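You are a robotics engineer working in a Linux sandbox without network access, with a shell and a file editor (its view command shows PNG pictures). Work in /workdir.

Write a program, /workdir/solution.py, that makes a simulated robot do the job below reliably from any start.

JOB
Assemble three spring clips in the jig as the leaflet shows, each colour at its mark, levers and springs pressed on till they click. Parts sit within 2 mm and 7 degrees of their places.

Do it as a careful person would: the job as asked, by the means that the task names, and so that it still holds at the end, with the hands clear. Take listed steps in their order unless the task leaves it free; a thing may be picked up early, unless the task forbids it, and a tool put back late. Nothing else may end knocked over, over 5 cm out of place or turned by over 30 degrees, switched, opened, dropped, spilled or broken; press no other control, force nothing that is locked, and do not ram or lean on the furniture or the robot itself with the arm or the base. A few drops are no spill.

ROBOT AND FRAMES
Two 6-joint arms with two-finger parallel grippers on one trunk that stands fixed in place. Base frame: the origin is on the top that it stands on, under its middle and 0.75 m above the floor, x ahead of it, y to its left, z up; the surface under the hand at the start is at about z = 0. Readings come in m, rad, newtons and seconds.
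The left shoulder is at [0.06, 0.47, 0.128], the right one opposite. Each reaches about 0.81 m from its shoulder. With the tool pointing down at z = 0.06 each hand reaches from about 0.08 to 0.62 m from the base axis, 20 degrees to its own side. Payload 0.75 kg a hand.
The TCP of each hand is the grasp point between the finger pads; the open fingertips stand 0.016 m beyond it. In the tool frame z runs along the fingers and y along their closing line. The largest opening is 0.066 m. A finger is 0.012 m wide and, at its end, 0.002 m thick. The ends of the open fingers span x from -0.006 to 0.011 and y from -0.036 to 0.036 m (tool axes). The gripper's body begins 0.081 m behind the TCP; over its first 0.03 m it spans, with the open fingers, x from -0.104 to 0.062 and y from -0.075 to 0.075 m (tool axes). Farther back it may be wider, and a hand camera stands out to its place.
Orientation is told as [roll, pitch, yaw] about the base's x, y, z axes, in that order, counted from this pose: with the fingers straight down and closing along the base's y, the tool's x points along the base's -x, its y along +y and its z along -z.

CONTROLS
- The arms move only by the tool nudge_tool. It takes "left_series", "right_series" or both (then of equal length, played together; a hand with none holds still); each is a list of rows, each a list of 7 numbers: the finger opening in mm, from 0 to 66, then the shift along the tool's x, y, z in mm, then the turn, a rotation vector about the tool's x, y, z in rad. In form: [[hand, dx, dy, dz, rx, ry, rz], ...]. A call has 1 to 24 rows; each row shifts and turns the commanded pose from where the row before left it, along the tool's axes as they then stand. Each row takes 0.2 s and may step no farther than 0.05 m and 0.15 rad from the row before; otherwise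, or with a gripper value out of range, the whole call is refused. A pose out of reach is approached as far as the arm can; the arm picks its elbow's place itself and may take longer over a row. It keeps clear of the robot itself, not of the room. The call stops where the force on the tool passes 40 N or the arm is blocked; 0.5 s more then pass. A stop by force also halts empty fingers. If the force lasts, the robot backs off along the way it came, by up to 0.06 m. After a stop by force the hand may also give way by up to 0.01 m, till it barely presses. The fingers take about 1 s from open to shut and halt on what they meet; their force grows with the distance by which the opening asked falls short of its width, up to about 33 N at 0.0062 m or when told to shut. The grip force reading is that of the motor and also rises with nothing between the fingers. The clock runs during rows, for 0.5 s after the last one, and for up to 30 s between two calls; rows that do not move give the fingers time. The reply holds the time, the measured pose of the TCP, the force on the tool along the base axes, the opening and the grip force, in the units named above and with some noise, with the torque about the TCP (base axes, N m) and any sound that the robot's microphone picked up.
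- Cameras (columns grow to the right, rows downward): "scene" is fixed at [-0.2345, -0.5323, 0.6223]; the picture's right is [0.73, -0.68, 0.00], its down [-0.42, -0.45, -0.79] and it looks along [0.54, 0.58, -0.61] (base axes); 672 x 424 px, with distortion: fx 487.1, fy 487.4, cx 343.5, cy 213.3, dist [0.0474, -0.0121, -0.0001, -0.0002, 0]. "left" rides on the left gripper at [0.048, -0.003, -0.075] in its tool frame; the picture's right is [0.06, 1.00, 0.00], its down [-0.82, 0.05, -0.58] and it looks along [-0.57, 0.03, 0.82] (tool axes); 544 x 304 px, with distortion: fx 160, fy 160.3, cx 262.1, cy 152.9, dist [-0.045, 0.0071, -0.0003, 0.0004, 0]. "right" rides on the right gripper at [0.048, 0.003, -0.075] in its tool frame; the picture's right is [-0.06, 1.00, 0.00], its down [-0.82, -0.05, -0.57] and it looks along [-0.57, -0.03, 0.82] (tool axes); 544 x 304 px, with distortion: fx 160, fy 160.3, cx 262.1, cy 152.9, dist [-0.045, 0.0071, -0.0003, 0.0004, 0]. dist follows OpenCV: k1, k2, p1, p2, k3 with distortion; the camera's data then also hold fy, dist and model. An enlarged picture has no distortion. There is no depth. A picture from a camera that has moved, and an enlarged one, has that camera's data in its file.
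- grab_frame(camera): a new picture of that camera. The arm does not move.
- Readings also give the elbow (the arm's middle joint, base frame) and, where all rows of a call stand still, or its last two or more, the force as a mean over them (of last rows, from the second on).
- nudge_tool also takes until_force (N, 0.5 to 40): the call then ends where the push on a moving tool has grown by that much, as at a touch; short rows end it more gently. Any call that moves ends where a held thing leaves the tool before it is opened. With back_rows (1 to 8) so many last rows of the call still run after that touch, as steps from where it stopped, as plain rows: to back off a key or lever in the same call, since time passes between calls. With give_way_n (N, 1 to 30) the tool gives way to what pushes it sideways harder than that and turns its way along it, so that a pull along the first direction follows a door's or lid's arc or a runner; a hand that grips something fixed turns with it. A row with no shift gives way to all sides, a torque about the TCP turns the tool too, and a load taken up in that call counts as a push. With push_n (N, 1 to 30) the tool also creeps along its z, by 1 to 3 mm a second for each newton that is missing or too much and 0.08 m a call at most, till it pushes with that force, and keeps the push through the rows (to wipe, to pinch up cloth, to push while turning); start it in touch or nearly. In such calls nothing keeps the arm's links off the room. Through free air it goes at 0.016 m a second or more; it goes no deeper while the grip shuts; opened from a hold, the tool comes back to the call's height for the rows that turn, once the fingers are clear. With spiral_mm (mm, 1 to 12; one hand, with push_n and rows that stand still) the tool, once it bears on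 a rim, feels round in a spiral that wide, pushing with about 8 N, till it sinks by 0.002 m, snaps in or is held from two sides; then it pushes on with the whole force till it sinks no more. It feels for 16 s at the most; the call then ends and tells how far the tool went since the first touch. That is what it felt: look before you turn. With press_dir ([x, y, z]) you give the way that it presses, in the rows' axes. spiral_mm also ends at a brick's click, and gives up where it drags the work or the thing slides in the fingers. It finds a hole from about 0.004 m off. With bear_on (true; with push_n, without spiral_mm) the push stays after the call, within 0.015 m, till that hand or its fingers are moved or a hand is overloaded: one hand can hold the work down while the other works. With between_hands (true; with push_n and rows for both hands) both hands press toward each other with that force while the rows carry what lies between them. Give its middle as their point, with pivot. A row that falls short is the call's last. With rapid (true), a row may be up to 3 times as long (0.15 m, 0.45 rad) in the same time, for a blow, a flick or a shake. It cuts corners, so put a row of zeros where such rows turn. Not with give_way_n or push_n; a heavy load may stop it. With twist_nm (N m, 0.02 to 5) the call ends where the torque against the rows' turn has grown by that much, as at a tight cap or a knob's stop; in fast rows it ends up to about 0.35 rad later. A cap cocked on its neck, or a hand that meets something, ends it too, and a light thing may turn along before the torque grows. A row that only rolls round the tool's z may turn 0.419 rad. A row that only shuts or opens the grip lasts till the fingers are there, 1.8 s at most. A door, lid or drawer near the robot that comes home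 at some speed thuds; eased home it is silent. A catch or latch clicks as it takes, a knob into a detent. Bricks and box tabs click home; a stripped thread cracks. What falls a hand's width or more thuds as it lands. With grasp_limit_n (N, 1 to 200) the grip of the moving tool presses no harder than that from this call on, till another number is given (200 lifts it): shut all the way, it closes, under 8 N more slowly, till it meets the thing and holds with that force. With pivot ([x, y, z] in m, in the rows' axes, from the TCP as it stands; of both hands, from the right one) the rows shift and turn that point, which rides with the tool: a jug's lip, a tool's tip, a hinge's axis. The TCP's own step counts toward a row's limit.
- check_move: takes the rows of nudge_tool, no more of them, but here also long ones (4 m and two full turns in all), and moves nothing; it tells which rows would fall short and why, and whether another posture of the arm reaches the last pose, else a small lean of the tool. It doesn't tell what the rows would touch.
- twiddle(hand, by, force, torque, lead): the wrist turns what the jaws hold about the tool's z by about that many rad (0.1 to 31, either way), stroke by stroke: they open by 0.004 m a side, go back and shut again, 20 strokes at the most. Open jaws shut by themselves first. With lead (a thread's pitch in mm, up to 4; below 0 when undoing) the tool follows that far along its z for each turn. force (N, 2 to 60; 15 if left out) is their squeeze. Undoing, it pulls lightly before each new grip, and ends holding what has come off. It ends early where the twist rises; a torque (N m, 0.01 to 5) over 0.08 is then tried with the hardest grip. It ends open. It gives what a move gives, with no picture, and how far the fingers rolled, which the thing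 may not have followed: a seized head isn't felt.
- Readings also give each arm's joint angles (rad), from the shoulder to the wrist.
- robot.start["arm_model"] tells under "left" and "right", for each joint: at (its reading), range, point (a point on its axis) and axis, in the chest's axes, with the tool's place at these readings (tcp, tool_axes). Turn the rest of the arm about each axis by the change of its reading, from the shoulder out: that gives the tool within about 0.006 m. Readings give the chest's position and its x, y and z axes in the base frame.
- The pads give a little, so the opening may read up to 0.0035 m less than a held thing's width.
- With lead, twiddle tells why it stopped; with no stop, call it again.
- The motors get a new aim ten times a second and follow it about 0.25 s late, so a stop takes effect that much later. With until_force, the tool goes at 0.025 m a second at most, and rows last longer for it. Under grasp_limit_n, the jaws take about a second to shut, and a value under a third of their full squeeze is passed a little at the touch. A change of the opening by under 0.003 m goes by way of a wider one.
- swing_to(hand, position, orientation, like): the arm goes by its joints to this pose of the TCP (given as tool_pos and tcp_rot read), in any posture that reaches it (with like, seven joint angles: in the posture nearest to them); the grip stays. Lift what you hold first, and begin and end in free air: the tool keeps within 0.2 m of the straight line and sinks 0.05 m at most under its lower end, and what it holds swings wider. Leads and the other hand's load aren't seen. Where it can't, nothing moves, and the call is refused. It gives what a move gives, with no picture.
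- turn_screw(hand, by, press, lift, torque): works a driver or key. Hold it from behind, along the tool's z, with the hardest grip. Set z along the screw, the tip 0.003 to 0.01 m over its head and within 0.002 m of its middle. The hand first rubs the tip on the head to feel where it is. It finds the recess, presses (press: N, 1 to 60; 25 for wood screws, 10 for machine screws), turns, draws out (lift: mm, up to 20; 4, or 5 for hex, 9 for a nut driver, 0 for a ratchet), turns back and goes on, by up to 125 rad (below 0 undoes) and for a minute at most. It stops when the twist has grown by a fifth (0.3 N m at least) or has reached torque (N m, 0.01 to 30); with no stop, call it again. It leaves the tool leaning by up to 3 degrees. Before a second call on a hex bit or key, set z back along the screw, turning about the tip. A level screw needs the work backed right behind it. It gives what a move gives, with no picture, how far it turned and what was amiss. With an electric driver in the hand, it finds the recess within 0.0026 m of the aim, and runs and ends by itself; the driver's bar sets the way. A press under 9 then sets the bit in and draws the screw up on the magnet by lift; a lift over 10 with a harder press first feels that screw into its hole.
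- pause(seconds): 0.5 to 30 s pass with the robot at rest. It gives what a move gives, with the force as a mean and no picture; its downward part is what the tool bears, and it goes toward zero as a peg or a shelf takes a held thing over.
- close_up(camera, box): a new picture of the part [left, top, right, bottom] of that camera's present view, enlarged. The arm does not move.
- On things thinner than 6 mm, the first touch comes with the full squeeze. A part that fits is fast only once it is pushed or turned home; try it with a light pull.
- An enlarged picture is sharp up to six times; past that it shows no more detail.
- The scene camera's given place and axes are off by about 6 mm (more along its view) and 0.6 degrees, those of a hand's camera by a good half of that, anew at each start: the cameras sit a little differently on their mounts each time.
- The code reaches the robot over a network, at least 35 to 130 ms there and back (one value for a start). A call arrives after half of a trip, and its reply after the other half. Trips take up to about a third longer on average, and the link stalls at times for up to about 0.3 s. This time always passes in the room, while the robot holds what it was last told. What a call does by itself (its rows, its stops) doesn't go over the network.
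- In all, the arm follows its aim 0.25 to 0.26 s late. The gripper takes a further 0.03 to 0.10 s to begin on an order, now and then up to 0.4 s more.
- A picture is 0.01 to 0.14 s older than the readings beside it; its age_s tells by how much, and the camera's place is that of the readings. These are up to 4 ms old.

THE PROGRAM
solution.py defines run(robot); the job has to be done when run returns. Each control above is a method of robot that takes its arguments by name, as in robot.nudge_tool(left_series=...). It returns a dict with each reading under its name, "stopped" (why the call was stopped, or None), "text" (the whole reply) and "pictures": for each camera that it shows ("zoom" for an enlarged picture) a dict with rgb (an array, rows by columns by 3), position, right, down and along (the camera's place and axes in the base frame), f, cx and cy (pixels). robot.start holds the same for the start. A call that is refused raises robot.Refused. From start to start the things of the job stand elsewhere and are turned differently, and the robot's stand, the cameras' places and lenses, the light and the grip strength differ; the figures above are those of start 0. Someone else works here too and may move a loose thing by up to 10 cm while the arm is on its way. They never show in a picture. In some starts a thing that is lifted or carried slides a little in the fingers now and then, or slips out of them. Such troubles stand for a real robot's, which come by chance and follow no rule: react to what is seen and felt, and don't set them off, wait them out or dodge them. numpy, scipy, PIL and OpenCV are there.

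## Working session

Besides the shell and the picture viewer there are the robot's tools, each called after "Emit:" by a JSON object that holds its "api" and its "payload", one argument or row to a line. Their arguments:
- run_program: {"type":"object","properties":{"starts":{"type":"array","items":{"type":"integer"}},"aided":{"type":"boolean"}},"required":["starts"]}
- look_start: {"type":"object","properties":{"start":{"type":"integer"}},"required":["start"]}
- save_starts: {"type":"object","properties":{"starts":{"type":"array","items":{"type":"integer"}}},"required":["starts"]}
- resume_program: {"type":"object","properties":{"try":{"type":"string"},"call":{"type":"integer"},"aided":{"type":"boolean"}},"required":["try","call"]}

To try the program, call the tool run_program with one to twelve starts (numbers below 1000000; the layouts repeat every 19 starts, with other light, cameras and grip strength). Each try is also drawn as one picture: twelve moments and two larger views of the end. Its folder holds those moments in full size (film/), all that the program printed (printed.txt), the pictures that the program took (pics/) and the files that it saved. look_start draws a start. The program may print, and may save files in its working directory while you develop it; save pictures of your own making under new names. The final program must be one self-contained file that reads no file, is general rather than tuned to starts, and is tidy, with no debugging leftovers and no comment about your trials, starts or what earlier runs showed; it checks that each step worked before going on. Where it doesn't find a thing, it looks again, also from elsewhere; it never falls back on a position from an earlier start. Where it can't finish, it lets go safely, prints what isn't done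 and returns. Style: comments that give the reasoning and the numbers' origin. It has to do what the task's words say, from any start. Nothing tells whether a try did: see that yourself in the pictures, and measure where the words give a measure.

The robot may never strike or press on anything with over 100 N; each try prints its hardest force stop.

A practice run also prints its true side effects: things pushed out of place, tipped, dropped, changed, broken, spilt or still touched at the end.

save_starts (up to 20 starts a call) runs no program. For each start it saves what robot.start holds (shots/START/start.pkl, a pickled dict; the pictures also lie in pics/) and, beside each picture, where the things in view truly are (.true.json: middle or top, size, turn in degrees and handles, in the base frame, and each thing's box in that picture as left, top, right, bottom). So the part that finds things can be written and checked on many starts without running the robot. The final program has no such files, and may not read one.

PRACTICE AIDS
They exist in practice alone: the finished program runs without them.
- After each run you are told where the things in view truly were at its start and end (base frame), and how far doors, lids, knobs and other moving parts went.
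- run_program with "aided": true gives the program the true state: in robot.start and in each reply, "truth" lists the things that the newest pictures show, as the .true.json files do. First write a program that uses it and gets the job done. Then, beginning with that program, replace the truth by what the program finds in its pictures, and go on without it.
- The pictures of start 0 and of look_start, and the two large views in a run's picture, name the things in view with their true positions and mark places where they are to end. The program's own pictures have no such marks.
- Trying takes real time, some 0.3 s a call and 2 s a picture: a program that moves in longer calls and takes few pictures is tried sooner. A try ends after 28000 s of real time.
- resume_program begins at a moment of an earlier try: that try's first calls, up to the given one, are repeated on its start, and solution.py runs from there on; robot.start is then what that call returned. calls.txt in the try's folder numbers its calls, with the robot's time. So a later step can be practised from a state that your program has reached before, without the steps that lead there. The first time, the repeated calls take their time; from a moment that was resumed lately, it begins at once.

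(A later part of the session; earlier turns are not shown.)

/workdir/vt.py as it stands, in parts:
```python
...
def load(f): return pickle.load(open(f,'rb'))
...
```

```bash
cd /workdir && cat src/50_survey.py && cat dev.py exp.py
```

```text
# --------------------------------------------------------------------------------------- survey

HUES = {'red': 0, 'yellow': 48, 'blue': 218}   # degrees


def colour_masks(image, grey):
    """Where each lever colour shows, once the camera's cast is taken out by the table's grey."""
    hue, strength, value = cv2.split(cv2.cvtColor(np.float32(image * grey.mean() / grey),
                                                  cv2.COLOR_RGB2HSV))
    vivid = (strength > 0.4) & (value > 0.55 * grey.mean())
    return {name: vivid & (abs((hue - at + 180) % 360 - 180) < 22) for name, at in HUES.items()}


def tone(colour, grey):
    """A lever's colour, or else 'pale' like a base or 'dark' like a nest."""
    names = [name for name, mask in colour_masks(colour[None, None], grey).items() if mask.any()]
    return names[0] if names else 'pale' if colour.mean() > 0.9 * grey.mean() else 'dark'


def disc(width):
    return cv2.getStructuringElement(cv2.MORPH_ELLIPSE, (width, width))


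def blobs(mask):
    """Outline, middle, width and length of each patch of a mask."""
    outlines, _ = cv2.findContours(np.uint8(mask), cv2.RETR_EXTERNAL, cv2.CHAIN_APPROX_NONE)
    for outline in outlines:
        middle, sides, _ = cv2.minAreaRect(outline)
        yield outline, np.array(middle), min(sides) + 1, max(sides) + 1


def rough(image):
    """Where a plan of 1 mm grain has edges. Shade and the table's mottle change by under 4 % a mm."""
    level = cv2.GaussianBlur(np.log(image.mean(axis=2) + 10), (0, 0), 0.8)
    return np.hypot(*np.gradient(level)) > 0.04


def sightings(view, hand):
    """What may be a mark or a part in a picture from high up, as (kind, x, y). Sizes tell them
    apart, with a wide margin; a close look has to confirm each."""
    reach = 330
    centre = put(hand.pose, (40, 0, 0))[:2]
    plane = inv(hand.pose) @ flat(*centre, 10)
    image, seen = view.plan(plane, reach, 1.0)
    grid = np.mgrid[-reach:reach + 1:4, -reach:reach + 1:4].T
    behind = finger_shape(hand.gap, 1.5).hides(put(plane, lifted(grid.reshape(-1, 2), 0)), view.eye)
    seen &= cv2.resize(np.uint8(behind.reshape(grid.shape[:2])), None, fx=4, fy=4)[:len(seen), :len(seen)] == 0
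    if hand.grey is None:
        hand.grey = np.median(image[seen], axis=0)
    light = image.mean(axis=2)

    # A smooth area that is larger than a part and much paler than the table is the leaflet, whose
    # drawings must not count. The exposure varies, but a third of each picture is table.
    smooth = np.uint8(seen & ~rough(image))
    table = np.percentile(light[seen], 25)
    paper = np.zeros_like(smooth)
    for outline, _, width, length in blobs(smooth):
        if length > 70:
            area = cv2.drawContours(np.zeros_like(smooth), [outline], 0, 1, cv2.FILLED) & smooth
            if np.median(light[area > 0]) > 1.5 * table:
                cv2.fillConvexPoly(paper, cv2.convexHull(outline), 1)
    found = []

    def note(kind, middle):
        found.append((kind, *(centre + middle - reach)))

    def in_open(middle):
        return not paper[int(middle[1]), int(middle[0])]

    for colour, mask in colour_masks(image, hand.grey).items():
        for _, middle, width, length in blobs(mask & seen):
            if 8 < width < 17 and 20 < length < 33:
                note(colour + ' mark', middle)
            elif width >= 17 and 28 < length < 52 and in_open(middle):
                note(colour + ' lever', middle)
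    white = (image / hand.grey).min(axis=2)
    ground = cv2.morphologyEx(white, cv2.MORPH_OPEN, disc(35))
    for _, middle, width, length in blobs(seen & (white > ground + 0.4) & (white > 1.15)):
        if 16 < width < 38 and 38 < length < 66 and in_open(middle):
            note('base', middle)
    # A spring may shine or look dark: it is a small spot with plain ground all round it.
    odd = abs(light - cv2.medianBlur(np.uint8(light), 31)) > 0.17 * hand.grey.mean()
    for _, middle, width, length in blobs(cv2.morphologyEx(np.uint8(odd & seen), cv2.MORPH_CLOSE, disc(5))):
        if 5 < width < 22 and 8 < length < 28 and in_open(middle):
            around = np.arange(36) * np.pi / 18
            u, v = np.clip(middle + (length / 2 + 5) * np.c_[np.cos(around), np.sin(around)],
                           0, 2 * reach).astype(int).T
            plain = seen[v, u] & ~odd[v, u] & (abs(light[v, u] / np.median(light[v, u]) - 1) < 0.2)
            if plain.mean() > 0.75:
                note('spring', middle)
    return found


def jig_in(view, hand, seen):
    """The jig's pose in the hand frame and its marks' colours, if their row is among the sightings."""
    marks = [(kind.split()[0], np.array(place)) for kind, *place in seen if kind.endswith('mark')]
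    best, found = 0.55, None
    for row in itertools.permutations(marks, 3):
        colours, (left, middle, right) = zip(*row)
        if (len(set(colours)) == 3 and abs(norm(left - right) / (2 * NEST_PITCH) - 1) < 0.12
                and norm(left + right - 2 * middle) < 12):
            yaw = np.arctan2(*(left - right)[::-1]) - np.pi / 2
            guess = inv(hand.pose) @ flat(*middle, 10, yaw) @ flat(-MARK_X, 0, NEST_HEIGHT)
            pose, quality = view.fit(JIG, guess, (20, 20, 20, 0.05, 0.05, 0.1), hand.fingers(),
                                     radii=(9, 7, 5, 4, 3, 2, 2, 2))
            if quality > best:
                best, found = quality, (pose, colours)
    return found



# ------------------------------------------------------------------ development hooks only
import pickle, os, sys
np.set_printoptions(precision=3, suppress=True, linewidth=170)
DEV = dict(n=0, log=[], out='.', t=0, draw=True)
def desc(T):
    r = np.degrees(Rotation.from_matrix(T[:3, :3]).as_euler('xyz'))
    return '(%.2f %.2f %.2f | %.1f %.1f %.1f)' % (*T[:3, 3], *r)
def overlay(view, shape, pose, cover=Shape(), sc=2, im=None, col=(0, 255, 0)):
    if im is None: im = cv2.resize(view.rgb[:, :, ::-1].astype('u1'), None, fx=sc, fy=sc, interpolation=cv2.INTER_CUBIC)
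    p, _ = view.edge_points(shape, pose, cover, 3.0)
    for u in view.project(put(pose, p)):
        cv2.circle(im, tuple(int(x) for x in np.round(((u + .5) * sc - .5) * 16)), 12, col, -1, cv2.LINE_AA, 4)
    return im
class Recorder:
    def __init__(s, robot):
        if not isinstance(robot, Replay): DEV['file'] = open('say.txt', 'w')
        s.robot = robot; s.start = robot.start; s.Refused = robot.Refused
        DEV['log'].append(('start', {}, robot.start))
    def __getattr__(s, name):
        f = getattr(s.robot, name)
        def call(**kw):
            r = f(**kw); DEV['log'].append((name, kw, r)); DEV['n'] += 1; DEV['t'] = r.get('t', DEV['t'])
            if r.get('stopped'): say('STOPPED', r['stopped'])
            extra = [l for l in r.get('text', '').split('\n') if l and not l.startswith(('t:', 'left', 'right', 'chest', 'zoom'))]
            if extra and name != 'close_up': say('TEXT', extra)
            return r
        return call
def say(*a):
    print('[%d %.0fs]' % (DEV['n'], DEV['t']), *[desc(x) if isinstance(x, np.ndarray) and x.shape == (4, 4) else '%.2f' % x if isinstance(x, float) else x for x in a], file=DEV.get('file'), flush=True)
def dump():
    pickle.dump(DEV['log'], open('log.pkl', 'wb'))
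def hook():
    fit0, see0, settle0 = View.fit, View.find, Hand.settle
    state = dict(quiet=0)
    def show(view, shape, pose, q, cover):
        name = {id(BASE): 'base', id(LEVER): 'lever', id(SPRING): 'spring'}.get(id(shape), 'jig' if len(shape.edges) > 100 else 'other')
        say('  fit', name, float(q), pose)
        if DEV['draw']:
            view.dbg = overlay(view, shape, pose, cover, im=getattr(view, 'dbg', None), col=(0, 255, 0) if name == 'jig' else (255, 0, 255))
            cv2.imwrite('%s/o%03d.jpg' % (DEV['out'], DEV['n']), view.dbg)
    def fit(self, shape, guess, spread, cover=Shape(), **k):
        r = fit0(self, shape, guess, spread, cover, **k)
        if not state['quiet'] and len(shape.edges) < 150: show(self, shape, *r, cover)
        return r
    def see(view, shape, guesses, reach, spread, cover):
        state['quiet'] = 1; r = see0(view, shape, guesses, reach, spread, cover); state['quiet'] = 0
        show(view, shape, *r, cover); return r
    def settle(self, pose, lim):
        n, t = DEV['n'], DEV['t']; d0 = difference(pose, self.pose); r = settle0(self, pose, lim)
        say('  settle', r, DEV['n'] - n, 'calls %.0fs' % (DEV['t'] - t), d0[:3].round(1), '->', (difference(pose, self.pose) * [1, 1, 1, 1e3, 1e3, 1e3]).round(2), 'habit', (self.habit[1:3] * 1e3).round(0))
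        return r
    sj0 = Job.see_jig
    def see_jig(self, hand, view, k, cover, reach):
        j = sj0(self, hand, view, k, cover, reach)
        if DEV['draw']:
            view.dbg = overlay(view, self.assembly(k), j, cover, im=getattr(view, 'dbg', None)); cv2.imwrite('%s/o%03d.jpg' % (DEV['out'], DEV['n']), view.dbg)
        return j
    View.fit, View.find, Hand.settle, Job.see_jig = fit, see, settle, see_jig
class Replay:
    def __init__(s, f): s.log = pickle.load(open(f, 'rb')); s.start = s.log[0][2]; s.i = 0; s.Refused = KeyError
    def __getattr__(s, n):
        def call(**k):
            s.i += 1; assert s.log[s.i][0] == n, (s.i, n); return s.log[s.i][2]
        return call
def checkpoint(J, **extra):
    for H in J.hands: H.send([H.aim]) if 0 else None
    st = dict(hands=[{k: v for k, v in H.__dict__.items() if k != 'robot'} for H in J.hands],
              rest={k: v for k, v in J.__dict__.items() if k not in ('hands', 'jig', 'fitted', 'working')}, working=J.working and J.hands.index(J.working),
              fitted=[[(p.name, T) for p, T in n] for n in J.fitted], extra=extra)
    pickle.dump(st, open('state%d.pkl' % DEV['n'], 'wb'))
def restore(robot, path):
    st = pickle.load(open(path, 'rb')); J = Job.__new__(Job); J.__dict__.update(st['rest']); J.hands = []
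    for d in st['hands']:
        H = Hand.__new__(Hand); H.__dict__.update(d); H.robot = robot; J.hands.append(H)
    P = {p.name: p for p in (BASE_PART, SPRING_PART, *LEVER_PARTS.values())}; J.working = None if st['working'] is None else J.hands[st['working']]
    J.fitted = [[(P[p], T) for p, T in n] for n in st['fitted']]
    DEV['n'] = int(path.split('state')[-1][:-4])
    return J, st['extra']
def run(robot):
    robot=Recorder(robot); hook()
    try:
        J=Job(robot); J.prepare(); say(J.colours,*[H.jig for H in J.hands]); checkpoint(J); J.work()
    except Exception as e:
        import traceback; traceback.print_exc(file=DEV['file']); say('FAILED',e); print('FAILED',e)
    finally: dump()
```

```bash
cd /workdir && cat src/60_job.py
```

```text
# ------------------------------------------------------------------------------------------ job

@dataclass(eq=False)
class Part:
    name: str
    shape: Shape
    tones: tuple        # what its top may look like
    probes: list        # points on its top
    width: float        # between the fingers
    grasp: np.ndarray   # the hand's pose in the part's frame
    leeway: tuple       # how far it may slide along x and z before the fingers are in the way
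    seat: np.ndarray    # its pose in the frame of what it is put on
    entry: float        # how far above its seat it first meets what guides it
    play: np.ndarray    # how far off along x and y it may be there
    zoom: float         # of close looks at it
    turns: tuple = (0,)   # turns about z that leave it looking the same

    def shows(self, view, pose, grey):
        return tone(view.colour_at(put(pose, self.probes)), grey) in self.tones


# The base is held at its posts, over the nest's waist; the lever at its notches, where it is
# pressed; the spring by its shoulders, and off its middle, so that the fingers miss the posts.
BASE_PART = Part('base', BASE, ('pale',), [(x, 0, 2.6) for x in (-20, -12, -3, 4, 9)], 22.4,
                 flat(x=-5.5, z=0.6), (5.5, 3), flat(), 4.7, np.array([2.0, 2.0]), 3.5)
LEVER_PARTS = {colour: Part(colour + ' lever', LEVER, (colour,), [(x, 0, 3.6) for x in (-16, -8, 0, 5, 10)], 27.8,
                            flat(x=-0.5, z=0.4), (9, 3), flat(x=-4.35, z=5.4), 5.9, np.array([1.1, 0.45]), 4)
               for colour in HUES}
SPRING_PART = Part('spring', SPRING, ('pale', 'dark'), [(x, y, 10.3) for x in (-2, 0, 2) for y in (-3.3, 3.3)], 12.6,
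                   flat(x=-1.5, z=5), (3, 2.5), flat(x=-8.42, z=-4.9), 8.5, np.array([0.8, 0.8]), 5, (0, np.pi))
SPRING_HEIGHT = 11.1
NEST_FLOOR = 20.0   # above the table
TRAVEL = 58.0   # height of the fingertips on the way: the tallest thing on the table has 38 mm


class Job:
    def __init__(self, robot):
        self.hands = [Hand(robot, side) for side in ('left', 'right')]
        self.working = None   # the hand that is not parked
        self.seen = []        # what may be loose parts, as (name, x, y)
        self.surveys = 0
        self.colours = None   # of the marks, nest by nest
        self.fitted = [[], [], []]   # for each nest its parts, with their poses in the jig's frame

    # Getting about

    def spot(self, hand, x, y, z, pitch=0.0):
        """A pose on the hand's own side."""
        return hand.leaning(frame(turn([0, -pitch, 0]), (x, np.sign(hand.pivots[0, 1]) * y, z)))

    def travel(self, hand, goal):
        """Up, over and down, with the other hand out of the way."""
        if self.working not in (None, hand):
            self.park(self.working)
        self.working = hand
        height = max(TRAVEL, min(hand.pose[2, 3], goal[2, 3]))
        hand.move(*[hand.leaning(raised(pose, height - pose[2, 3])) for pose in (hand.pose, goal)
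                    if pose[2, 3] < height], goal)

    def park(self, hand):
        self.travel(hand, self.spot(hand, 220, 280, 225))
        self.working = None

    def serves(self, hand, k):
        """Whether the hand reaches nest k with its fingers straight down."""
        return hand.stretch(raised(hand.jig @ NESTS[k] @ flat(x=-8), 15)) < REACH - 5

    def server(self, k):
        return min(self.hands, key=lambda hand: hand.stretch(hand.jig @ NESTS[k]))

    # Finding things

    def glance(self, hand, pose):
        """Note what shows in a wide picture from this pose high up."""
        hand.opening = 66
        self.travel(hand, pose)
        view = hand.look((-48, 0, -300), 2)
        seen = sightings(view, hand)
        found = jig_in(view, hand, seen)
        if found and not any(self.fitted):
            hand.learn_jig(found[0])
            self.colours = found[1]
        self.seen += seen

    def survey(self):
        """Look over the table with both hands, each time from other places."""
        self.seen = []
        dx, dy = [(0, 0), (-25, -50), (-10, 70)][self.surveys % 3]
        self.surveys += 1
        for hand in sorted(self.hands, key=lambda hand: hand is not self.working):
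            for x, y, pitch in ((170, 120, 0), (290, 150, 0), (370, 170, 0.3)):
                self.glance(hand, self.spot(hand, x + dx, y + dy, 230, pitch))

    def candidates(self, part, k):
        """Where such a part may lie, the likeliest and the handiest for nest k first."""
        places = np.reshape([place for name, *place in self.seen if name == part.name], (-1, 2))
        hand = self.server(k)
        ranked = []
        for place in places:
            near = places[norm(places - place, axis=1) < 18]
            if (abs(put(inv(hand.jig), (*place, 0))[:2] + (6, 0)) > (50, 112)).any():   # off the jig
                ranked.append((norm(place - hand.pivots[0, :2]) - 400 * min(len(near), 2), near.mean(axis=0)))
        return [place for _, place in sorted(ranked, key=lambda entry: entry[0])]

    def forget(self, place):
        self.seen = [entry for entry in self.seen if norm(entry[1:] - place) > 20]

    def locate(self, part, k):
        """A hand, and the pose at which it sees a loose part for nest k."""
        for fresh in (False, True, True):
            if fresh:
                self.survey()
            while self.candidates(part, k):
                place = self.candidates(part, k)[0]
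                self.forget(place)
                # Leaning by 12 degrees adds 45 mm of reach. A hand that also serves the nest goes first.
                stretch = {hand: hand.stretch(flat(*place, 15)) for hand in self.hands}
                hands = [hand for hand in self.hands if stretch[hand] < REACH + 45]
                if hands:
                    hand = min(hands, key=lambda hand: max(stretch[hand] - REACH, 0) * 10
                               + stretch[hand] / 10 - 100 * self.serves(hand, k))
                    pose = self.identify(hand, part, place)
                    if pose is not None:
                        say('located', part.name, hand.side, pose)
                        return hand, pose
        raise Trouble(f'no {part.name} is to be seen')

    def identify(self, hand, part, place, heights=(2, 15)):
        """The pose of the part near this place, whichever way it is turned, or None."""
        hand.opening = 66
        # Far places are looked at from short of them, which keeps the hand off the leaflet.
        self.travel(hand, hand.leaning(flat(place[0] - np.clip(place[0] - 250, 0, 60), place[1], 95)))
        view = hand.look(put(inv(hand.pose), (*place, 10)), 3.5)
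        guesses = [inv(hand.pose) @ flat(*place, z, yaw) for z in heights
                   for yaw in np.arange(0, 2 * np.pi / len(part.turns), np.radians(10))]
        seen, quality = view.find(part.shape, guesses, 28, (5, 5, 8, 0.03, 0.03, 0.2), hand.fingers())
        pose = levelled(hand.pose @ seen)
        # The leaflet's drawings have so many edges that half of any shape's match there.
        apart = any(name == part.name and norm(pose[:2, 3] - at) < 12 for name, *at in sightings(view, hand))
        say('  identify', quality, apart, view.colour_at(put(seen, part.probes)) / hand.grey)
        return pose if quality > (0.45 if apart else 0.72) and part.shows(view, seen, hand.grey) else None

    def refind(self, hand, part, pose, reach):
        """The pose of a part that lies near where it was seen before."""
        view = hand.look(put(inv(hand.pose), put(pose, (0, 0, 3))), part.zoom if reach < 8 else 3.5)
        guesses = [inv(hand.pose) @ pose @ flat(z=z, yaw=yaw)
                   for z in (0, -reach / 2, reach / 2) for yaw in (0, -0.08, 0.08)]
        tilt = 0.005 if part is SPRING_PART else 0.03   # a spring is too small to show its tilt
        seen, quality = view.find(part.shape, guesses, reach, (3, 3, 4, tilt, tilt, 0.1), hand.fingers())
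        if quality < 0.45:
            raise Trouble(f'the {part.name} is no longer where it was')
        if part is not SPRING_PART and pose[2, 3] < 20:   # above that it may rest askew on the jig
            hand.learn_tilt(seen)
        return levelled(hand.pose @ seen)

    # Handling

    def pick(self, hand, part, pose):
        # The gripper's motor stands out 104 mm along its x: turn it from the leaflet, if it may.
        pose = max((pose @ flat(yaw=yaw) for yaw in part.turns),
                   key=lambda pose: pose[0, 0] * (330 - pose[0, 3]))
        hand.opening = part.width + 12
        self.travel(hand, hand.feasible(raised(pose @ part.grasp, 30)))
        pose = self.refind(hand, part, pose, 14)
        hand.move(hand.feasible(raised(pose @ part.grasp, 8)))
        for reach in (5, 3, 3, 3):
            pose = self.refind(hand, part, pose, reach)
            goal = hand.feasible(pose @ part.grasp)
            if (abs(put(inv(goal), hand.pose[:3, 3])) < (1.2, 1.5, 0.9)).all():
                break
            hand.settle(goal, (0.8, 1.0, 0.5))
        hand.grip(0)
        if abs(hand.gap - part.width + 1) > 3:   # the pads give by about 1 mm
            self.let_go(hand, part)
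            raise Trouble(f'the {part.name} was not caught right')
        # The pads have centred it and turned it square.
        held = inv(hand.pose) @ pose
        hand.held = frame(turn(turn_vector(held[:3, :3]) * (0, 1, 0)), held[:3, 3] * (1, 0, 1))
        say('held', hand.held, hand.gap)
        hand.move(hand.leaning(raised(hand.pose, 20)))

    def let_go(self, hand, part):
        hand.grip(part.width + 6)
        hand.held = None
        hand.move(hand.leaning(raised(hand.pose, 22)))

    def set_down(self, hand, part):
        """Put the held part on a free spot of the table before the jig, where both hands reach."""
        def room(place):
            return min([60] + [norm(place[:2, 3] - at) for _, *at in self.seen])

        place = max((flat(hand.jig[0, 3] - 105, y, hand.jig[2, 3] - NEST_FLOOR) for y in (0, 40, -40)), key=room)
        self.travel(hand, raised(place @ inv(hand.held), 12))
        hand.settle(raised(place @ inv(hand.held), 5), (3, 3, 1.5))
        hand.clicked = False
        hand.press(5, 6)
        self.let_go(hand, part)
        self.seen += [(part.name, *place[:2, 3])] * 2

    def fetch(self, part, k):
        """Returns a hand that holds the part and reaches nest k."""
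        for _ in range(2):
            hand, pose = self.locate(part, k)
            self.pick(hand, part, pose)
            if self.serves(hand, k):
                return hand
            self.set_down(hand, part)
        raise Trouble(f'the {part.name} does not get to a hand that reaches its nest')

    # Joining

    def assembly(self, k, without=0):
        """The jig with what is in it, but for the last so many parts of nest k.

        The other nests' parts only hide things: with their play they would bend the fit."""
        return sum((part.shape.at(pose) if n == k else part.shape.at(pose).solid()
                    for n, nest in enumerate(self.fitted)
                    for part, pose in nest[:len(nest) - without * (n == k)]), JIG)

    def seat(self, part, k):
        """Where the next part of nest k belongs, in the jig's frame."""
        return (self.fitted[k][-1][1] if self.fitted[k] else NESTS[k]) @ part.seat

    def see_jig(self, hand, view, k, cover, reach):
        """Renew the jig's pose from a picture of nest k; returns it in the hand frame."""
        shape, spread = self.assembly(k), (4, 4, 4, 0.03, 0.03, 0.05)
        guess = inv(hand.pose) @ hand.jig
        jig, quality = view.fit(shape, guess, spread, cover)
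        if reach > 8 or quality < 0.6:
            guesses = [guess @ NESTS[k] @ flat(z=z, yaw=yaw) @ inv(NESTS[k])
                       for z in (0, -5, 5) for yaw in (0, -0.04, 0.04)]
            fits = [view.fit(shape, start, spread, cover, radii=(9, 7, 5, 4, 3, 2, 2))
                    for start in view.hunt(shape, guesses, reach, cover, grain=0.7)[:3]]
            jig, quality = view.fit(shape, best_of(fits + [(jig, quality)])[0], spread, cover)
        say('  jig', quality, hand.pose @ jig)
        # From close by little shows but black edges on black; then the last pose vouches for it.
        if quality < (0.45 if reach > 8 else 0.3):
            raise Trouble('the nest does not show as it should')
        hand.learn_jig(jig)
        return jig

    def see_held(self, hand, view, part):
        """Renew the held part's pose, for it may have slid, tipped or turned between the pads."""
        # The fingers hide a spring's legs, and without them its distance and tilt do not show.
        free = 0.0 if part is SPRING_PART else 1.0
        spread = (2, 1, 0.05 + 2 * free, 0.02, 0.005 + 0.1 * free, 0.1)
        fits = []
        for reach, pitches, yaws in ((6, (0, -0.1, 0.1), (0,)), (14, (0, -0.2, 0.2), (0, -0.17, 0.17))):
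            guesses = [hand.held @ frame(turn([0, pitch * free, yaw]), (0, 0, z * free))
                       for pitch in pitches for yaw in yaws for z in (0, -2, 2)]
            fits.append(view.find(part.shape, guesses, reach, spread, hand.fingers()))
            if fits[-1][1] > 0.7:
                break
        held, quality = best_of(fits)
        if quality < 0.4:
            raise Trouble(f'the {part.name} does not show in the fingers')
        if norm(difference(held, hand.held) * [1, 1, 1, 30, 30, 30]) > 2: say('SLID', hand.held, held, hand.gap)
        hand.held = held
        if (abs(inv(held) - part.grasp)[[0, 2], 3] > part.leeway).any() or tilt_of(held) > 0.35:
            raise Trouble(f'the {part.name} has slid too far in the fingers')

    def sight(self, hand, part, k, reach):
        """One picture of the held part and its seat; returns the seat's pose in the hand frame."""
        if not hand.holding:
            raise Trouble(f'the {part.name} has slipped out')
        view = hand.look(put(hand.held, (-3, 0, -3)), part.zoom if reach < 8 else 2.6)
        self.see_held(hand, view, part)
        cover = hand.fingers() + part.shape.at(hand.held).solid()
        jig = self.see_jig(hand, view, k, cover, reach)
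        if self.fitted[k]:   # what it goes on has some play in the nest
            below, pose = self.fitted[k][-1]
            seen, quality = view.fit(below.shape, jig @ pose, (0.3, 0.3, 0.01, 1e-4, 1e-4, 0.01),
                                     cover + self.assembly(k, 1).at(jig).solid(), radii=(3, 3, 2, 2))
            if quality > 0.6:
                return seen @ part.seat
        return jig @ self.seat(part, k)

    def started(self, part, place):
        """Whether a part at this pose from its seat is in what guides it."""
        return (place[2, 3] < part.entry - 1.5 and (abs(place[:2, 3]) < part.play + 1).all()
                and tilt_of(place) < 0.15 and abs(yaw_of(place)) < 0.15)

    def insert(self, hand, part, k):
        """Put the held part into what guides it, as far as it goes in the fingers, and let go.

        The last millimetres down go astray now and then, by more than the play. Then the part
        lands lightly on the rim, and is lifted for another go.
        """
        hand.clicked = False
        self.travel(hand, hand.leaning(raised(hand.jig @ self.seat(part, k) @ inv(hand.held), part.entry + 18)))
        stalls = 0
        for look in range(24):
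            seat = self.sight(hand, part, k, 6 if look else 20)
            place = inv(seat) @ hand.held
            say('part in seat', place)
            clearance = place[2, 3] - part.entry
            hover = flat(*-1.5 * hand.arc()) @ raised(hand.pose @ seat @ inv(hand.held), part.entry)
            if hand.clicked or self.started(part, place):
                if part is not SPRING_PART:   # with a spring the fingers would meet the lever
                    hand.press(place[2, 3], 4 if part is BASE_PART else 20)
                return self.let_go(hand, part)
            if clearance < 0.7:
                hand.move(raised(hand.pose, 3 - clearance))
            elif clearance > 7 or abs(place[:2, 3]).max() > 3:
                hand.settle(raised(hover, 2), (1.2, 1.2, 1.5))
            elif hand.settle(hover, (*part.play / 2, 0.6)):
                hand.sink(4.5)
            elif stalls < 2:
                stalls += 1
                hand.move(raised(hand.pose, 3))
            else:
                break
        raise Trouble(f'the {part.name} does not go in')

    def inspect(self, hand, part, k, reach=6):
        """From above nest k: the part's pose from its seat, or None if it has not started there."""
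        hand.grip(50)
        seat = self.seat(part, k)
        jig = inv(hand.pose) @ hand.jig
        view = hand.look(put(jig @ seat, (0, 0, 3)), min(part.zoom, 4) if reach < 8 else 3)
        jig = self.see_jig(hand, view, k, hand.fingers() + part.shape.at(jig @ seat).solid(), reach)
        guesses = [jig @ seat @ flat(z=z) for z in np.arange(0, part.entry + 1, 1.5)]
        pose, quality = view.find(part.shape, guesses, 3, (1, 1, 3, 0.1, 0.1, 0.05),
                                  hand.fingers() + self.assembly(k).at(jig).solid())
        place = inv(jig @ seat) @ pose
        say(part.name, 'in seat', place, view.colour_at(put(pose, part.probes)) / hand.grey)
        return place if quality > 0.5 and part.shows(view, pose, hand.grey) and self.started(part, place) else None

    def push_home(self, hand, part, k, place):
        """Press on the part with the shut fingertips; a lever or a spring, till it clicks."""
        top = (hand.jig @ self.seat(part, k) @ levelled(place)
               @ (flat(z=SPRING_HEIGHT) if part is SPRING_PART else flat(x=-2, z=3.6)))
        hand.grip(1)
        hand.move(raised(top, 6))
        hand.settle(raised(top, 2.5), (1.0, 0.7, 1.0))
        hand.press(2.5 + place[2, 3], 8 if part is BASE_PART else 26)
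        hand.move(hand.leaning(raised(hand.pose, 20)))

    def finish(self, hand, part, k, place):
        """Press a part that has started till it is home, and note it as fitted."""
        for push in range(4):
            if place is None:
                raise Trouble(f'the {part.name} is not in its place')
            # A click tells that it is home. A base makes none, and one may have gone unheard.
            level = place[2, 3] < 0.9 and tilt_of(place) < 0.05
            if hand.clicked or (level and (part is BASE_PART or push == 3)):
                say('RESULT', part.name, k, hand.clicked, place)
                return self.fitted[k].append((part, self.seat(part, k) @ flat(*place[:2, 3], 0, yaw_of(place))))
            if push < 3:
                self.push_home(hand, part, k, place)
                place = self.inspect(hand, part, k)
        raise Trouble(f'the {part.name} does not go home')

    def recover(self, part, k):
        """After a trouble: free the hand and see how things stand, first of all in the nest."""
        hand = self.working
        where = hand.pose[:2, 3]
        hand.move(hand.leaning(raised(hand.pose, 15)))
        if hand.holding:
            return self.set_down(hand, part)
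        hand.held = None
        hand.opening = 50
        server = hand if self.serves(hand, k) else self.server(k)
        self.travel(server, server.leaning(raised(server.jig @ self.seat(part, k) @ part.grasp, 26)))
        place = self.inspect(server, part, k, 20)
        if place is not None:
            return self.finish(server, part, k, place)
        self.seen = [entry for entry in self.seen if norm(entry[1:] - where) > 120]
        for side in (-30, 30):
            self.glance(hand, hand.leaning(flat(min(where[0] + 40, 390), where[1] + side, 210)))

    def fit(self, part, k):
        """Get the part home in nest k, starting again from what is seen after each trouble."""
        count, troubles = len(self.fitted[k]), []
        for hand in self.hands:
            hand.clicked = False
        while len(troubles) < 8:
            try:
                if troubles:
                    self.recover(part, k)
                if len(self.fitted[k]) == count:
                    hand = self.fetch(part, k)
                    self.insert(hand, part, k)
                    self.finish(hand, part, k, self.inspect(hand, part, k))
                return
            except Trouble as trouble:
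                say('TROUBLE', trouble)
                checkpoint(self)
                troubles.append(trouble)
        raise troubles[-1]

    def prepare(self):
        """Calibrate the hand cameras, and find the jig and the parts."""
        for hand in self.hands:
            hand.restart()
        for hand in self.hands:
            self.park(hand)
            for x in (180, 260, 140, None):   # other ground behind the fingers for each look
                if hand.calibrate():
                    break
                if x is None:
                    raise Trouble(f'the {hand.side} camera does not show the fingers')
                hand.move(self.spot(hand, x, 230, 225))
        while self.colours is None:
            if self.surveys == 3:
                raise Trouble('the jig is not to be seen')
            self.survey()
        for hand, other in (self.hands, self.hands[::-1]):
            if hand.jig is None:
                hand.jig = other.jig

    def work(self):
        for stage in range(3):
            for k in (0, 2, 1):
                if len(self.fitted[k]) == stage:
                    self.fit([BASE_PART, LEVER_PARTS[self.colours[k]], SPRING_PART][stage], k)
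                    checkpoint(self)
        self.park(self.working)
```

```bash
cd /workdir; cat cases.py; cat exp2.py | head -60
```

```text
from lib import *
import re,glob
def P(s):
    v=[float(x) for x in s.replace('|','').split()]; return frame(Rotation.from_euler('xyz',v[3:],degrees=True).as_matrix(),v[:3])
class Run:
    def __init__(s,d):
        s.log=[e for e in pickle.load(open(d+'/log.pkl','rb')) if e[0]!='note']; R=Replay(d+'/log.pkl'); s.L=open(d+'/say.txt').read().split('\n')
        s.H={k:Hand(R,k) for k in ('left','right')}
        for l in s.L[:12]:
            m=re.match(r'\[(\d+).*fit other \S+ \((.*)\)',l)
            if m: H=s.H[s.log[int(m[1])][1]['camera']]; H.mount=inv(P(m[2]))@H.stated_mount
    def view(s,c):
        H=s.H[s.log[c][1]['camera']]; p=s.log[c][2]['pictures']['zoom']; H.read=camera_pose(p)@inv(H.stated_mount)
        H.gap=next(r[H.side+'_finger_gap']*1e3 for n,k,r in s.log[c::-1] if 't' in r); return View(p,H.mount),H
def run(robot):
    robot=Recorder(robot); J=Job(robot)
    for H in J.hands: H.restart()
    J.park(J.hands[0]); H=J.hands[1]; H.opening=40; H.move(flat(180,-100,100))
    for x,y in ((120,0),(120,40),(120,-40),(100,0),(80,0),(60,-100),(300,0)):
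        print(x,y,[int(H.clear(H.feasible(flat(x,y,58,np.radians(a))),H.feasible(flat(x,y,0,np.radians(a))))) for a in range(-180,180,45)])
    for x,y,z in ((128,-335,95),(150,-290,95),(154,-344,95),(128,-335,70)): print(x,y,z,H.clear(flat(x,y,z)))
    for x,y,a in ((154,-344,82),(128,-335,60),(176,-354,95),(176,-354,-85),(128,-335,-120)): print(x,y,a,H.clear(flat(x,y,70,np.radians(a)),flat(x-4,y-4,8,np.radians(a))))
```

View /workdir/start0/pics/000_scene.png

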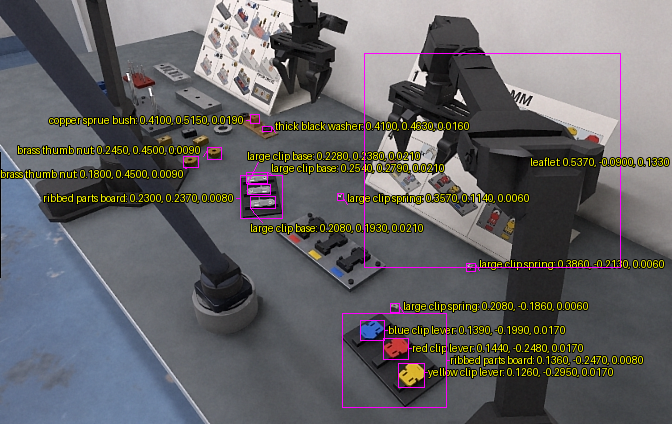

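```bash
cd /workdir && cat t_set.py; cat q.py | head -50; cat showcall.py; cat moved.py; cat gaps.py
```

```text
# joint-space trace of a run: aim's lead before each call, and the motion that followed (mrad)
from lib import *
def trace(run,side):
    log=[e for e in pickle.load(open(f'runs/{run}/log.pkl','rb')) if e[0]!='note']; R=Replay(f'runs/{run}/log.pkl'); H=Hand(R,side); out={}
    aim=None
    for i,(n,kw,r) in enumerate(log):
        if n=='swing_to' and kw['hand']==side:
            aim=frame(Rotation.from_euler('xyz',kw['orientation']).as_matrix(),1000*np.array(kw['position']))@flat(z=-16); H.take(r)
        if n=='nudge_tool' and side+'_series' in kw:
            a=aim@inv(TOOL_TO_HAND)
            for row in kw[side+'_series']: a=a@frame(turn(row[4:]),row[1:4])
            aim=a@TOOL_TO_HAND; before,J=H.read,H.jacobian; H.take(r)
            if r['stopped']: aim=H.read
            out[i]=(len(kw[side+'_series']),np.linalg.solve(J,difference(aim,before))*1e3,np.linalg.solve(J,difference(H.read,before))*1e3,H.sag(J)*1e3,H.drag(J)*1e3,H.joints.copy(),J)
    return out
if __name__=='__main__':
    T=trace(sys.argv[1],sys.argv[2]); np.set_printoptions(formatter={'float':lambda x:'%6.1f'%x})
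    for i in range(int(sys.argv[3]),int(sys.argv[4])+1):
        if i in T: n,l,m,s,d,q,J=T[i]; print(i,n,'lead-sag',l-s,'moved',m)
    print('sag',s,'drag',d,'q',q)
from cases import *
res={}
for d in sorted(glob.glob('runs/02[34]*')):
    R=Run(d); last=None
    for l in R.L:
        m=re.match(r'\[(\d+).* fit (\w+) (\S+) \((.*)\)',l)
        if m: last=m
        m2=re.search(r'located .* \((\S+) (\S+)',l)
        if m2:
            v,H=R.view(int(last[1])); pose=P(last[4]); r0={'base':27,'lever':20,'spring':12}[last[2]]
            im,seen=v.plan(pose,r0+15,1.0); g=np.mgrid[-r0-15:r0+16,-r0-15:r0+16].T; ring=seen&(norm(g,axis=2)>r0)&(norm(g,axis=2)<r0+15)
            ring[ring]=~finger_shape(66,2).hides(put(pose,lifted(g[ring],0)),v.eye)
            res.setdefault(last[2],[]).append((round(rough(im)[ring].mean(),2),float(last[3]),d[-10:],last[1],m2[1][:3]))
for k,r in res.items():
    r.sort(); print(k,len(r),'median',r[len(r)//2][0]); [print('  ',*x) for x in r[-7:]]
import pickle,sys,numpy as np,cv2
from mont import mont
out=sys.argv[1]; ims=[]
for a in sys.argv[3:]:
    run,*cs=a.split(':')
    log=pickle.load(open(f'runs/{run}/log.pkl','rb'))
    for c in cs:
        r=log[int(c)][2]; p=r['pictures']; im=(p.get('zoom') or list(p.values())[0])['rgb'][:,:,::-1].copy()
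        cv2.putText(im,f'{run} {c}',(3,14),0,.45,(0,255,255)); ims.append(im)
mont(ims,int(sys.argv[2]),out,1.3)
# distance of each located part from its true start place; slides of held parts between sights
import json,re,glob,sys,numpy as np
for d in sorted(glob.glob('runs/'+sys.argv[1])):
    s=int(d.split('start')[1])%19; T={}
    for f in glob.glob(f'shots/{s}/pics/*.true.json'):
        for t in json.load(open(f))['things']: T[(t['name'],*t['centre'][:2])]=t
    out=[]
    for l in open(d+'/say.txt'):
        m=re.search(r'\[(\d+).*located (.*) (left|right) \((\S+) (\S+)',l)
        if m:
            k=m[2].split(); p=np.array([float(m[4]),float(m[5])])
            ds=[np.hypot(*(p-1000*np.array(c))) for n,*c in T if all(w in n for w in k) and 'clip' in n]
            out.append('%s%s:%.0f'%(k[-1][0],m[1],min(ds+[999])))
    print(d,*out)
import pickle,sys,numpy as np
run,a,b=sys.argv[1],int(sys.argv[2]),int(sys.argv[3])
log=[e for e in pickle.load(open(f'runs/{run}/log.pkl','rb')) if e[0]!='note']
for i in range(a,min(b+1,len(log))):
    n,kw,r=log[i]
    if n!='nudge_tool': print(i,n); continue
    s=[k for k in kw if 'series' in k][0][:-7]
    print(i,s[0],len(kw[s+'_series']),'open',kw[s+'_series'][-1][0],'pos',np.round(np.array(r[s+'_tool_pos'])*1e3-[0,0,16],1),'gap %.1f'%(r[s+'_finger_gap']*1e3),'F',r[s+'_finger_force'],r[s+'_wrist_force'],r.get('heard',''),r['stopped'] or '')
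```

```bash
cd /workdir && grep -hE "TEXT|STOPPED" runs/02[34]*/say.txt | sed -E 's/^\[[0-9]+ [0-9]+s\] //; s/[0-9.-]+/N/g' | sort | uniq -c | sort -rn | cut -c1-420 | head -20; python3 q.py
```

```text
    411 TEXT ['stops so far: N, the hardest at N N']
     74 TEXT ['heard: snap']
      1 TEXT ['stops so far: N, the hardest at N N', 'stopped in row N (right hand): the force on the tool passed its limit at N N (the readings are from after the stop); the commanded pose is now the measured one']
      1 TEXT ['heard: snap', 'stops so far: N, the hardest at N N']
      1 STOPPED stopped in row N (right hand): the force on the tool passed its limit at N N (the readings are from after the stop); the commanded pose is now the measured one
base 60 median 0.25
   0.32 0.8 24_start10 24 298
   0.33 0.8 23_start13 24 356
   0.33 0.92 023_start3 24 319
   0.34 0.82 023_start3 50 319
   0.35 0.79 24_start10 61 274
   0.36 0.54 23_start18 75 509
   0.36 0.9 23_start13 66 350
lever 50 median 0.22
   0.25 0.96 24_start10 171 181
   0.25 0.97 024_start7 115 361
   0.26 0.84 023_start1 195 284
   0.26 0.93 023_start2 215 354
   0.26 0.96 024_start7 169 347
   0.28 0.54 23_start18 246 412
   0.28 0.96 23_start13 219 321
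spring 46 median 0.02
   0.05 0.93 023_start1 466 177
   0.06 0.82 23_start13 422 397
   0.08 0.94 023_start2 462 527
   0.25 0.71 24_start11 394 536
   0.26 0.59 023_start6 523 509
   0.31 0.58 023_start2 449 527
   0.38 0.52 023_start6 537 539
```

```bash
cd /workdir && python3 - <<'E'
import pickle,re,collections
for r in ('024_start10','024_start12'):
    log=pickle.load(open(f'runs/{r}/log.pkl','rb'))
    n=0
    for i,(name,kw,rep) in enumerate(log):
        t=rep.get('text','')
        if 'body' in t or 'out of reach' in t:
            n+=1
            if n<3: print(r,i,name,[l for l in t.split('\n') if 'body' in l or 'reach' in l], rep['stopped'])
    print(n)
E
cat runs/026*/printed.txt | head -30
```

```text
024_start10 248 nudge_tool ["right hand out of reach, approached as far as the arm can: row 1 (row 1: the arm would meet the robot's body; short by 0.005 m and 0.017 rad)"] None
024_start10 250 nudge_tool ["right hand out of reach, approached as far as the arm can: row 3 (row 3: the arm would meet the robot's body; short by 0.004 m and 0.0 rad)"] None
15
0
120 0 [0, 1, 1, 1, 1, 1, 1, 1]
120 40 [1, 1, 1, 1, 1, 1, 1, 1]
120 -40 [1, 1, 1, 1, 1, 1, 1, 1]
100 0 [0, 1, 0, 1, 1, 1, 0, 1]
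80 0 [0, 0, 0, 0, 0, 0, 0, 0]
60 -100 [1, 1, 1, 1, 1, 1, 1, 0]
300 0 [1, 1, 1, 1, 1, 1, 1, 1]
128 -335 95 True
150 -290 95 True
154 -344 95 True
128 -335 70 True
154 -344 82 True
128 -335 60 True
176 -354 95 False
176 -354 -85 False
128 -335 -120 False
```

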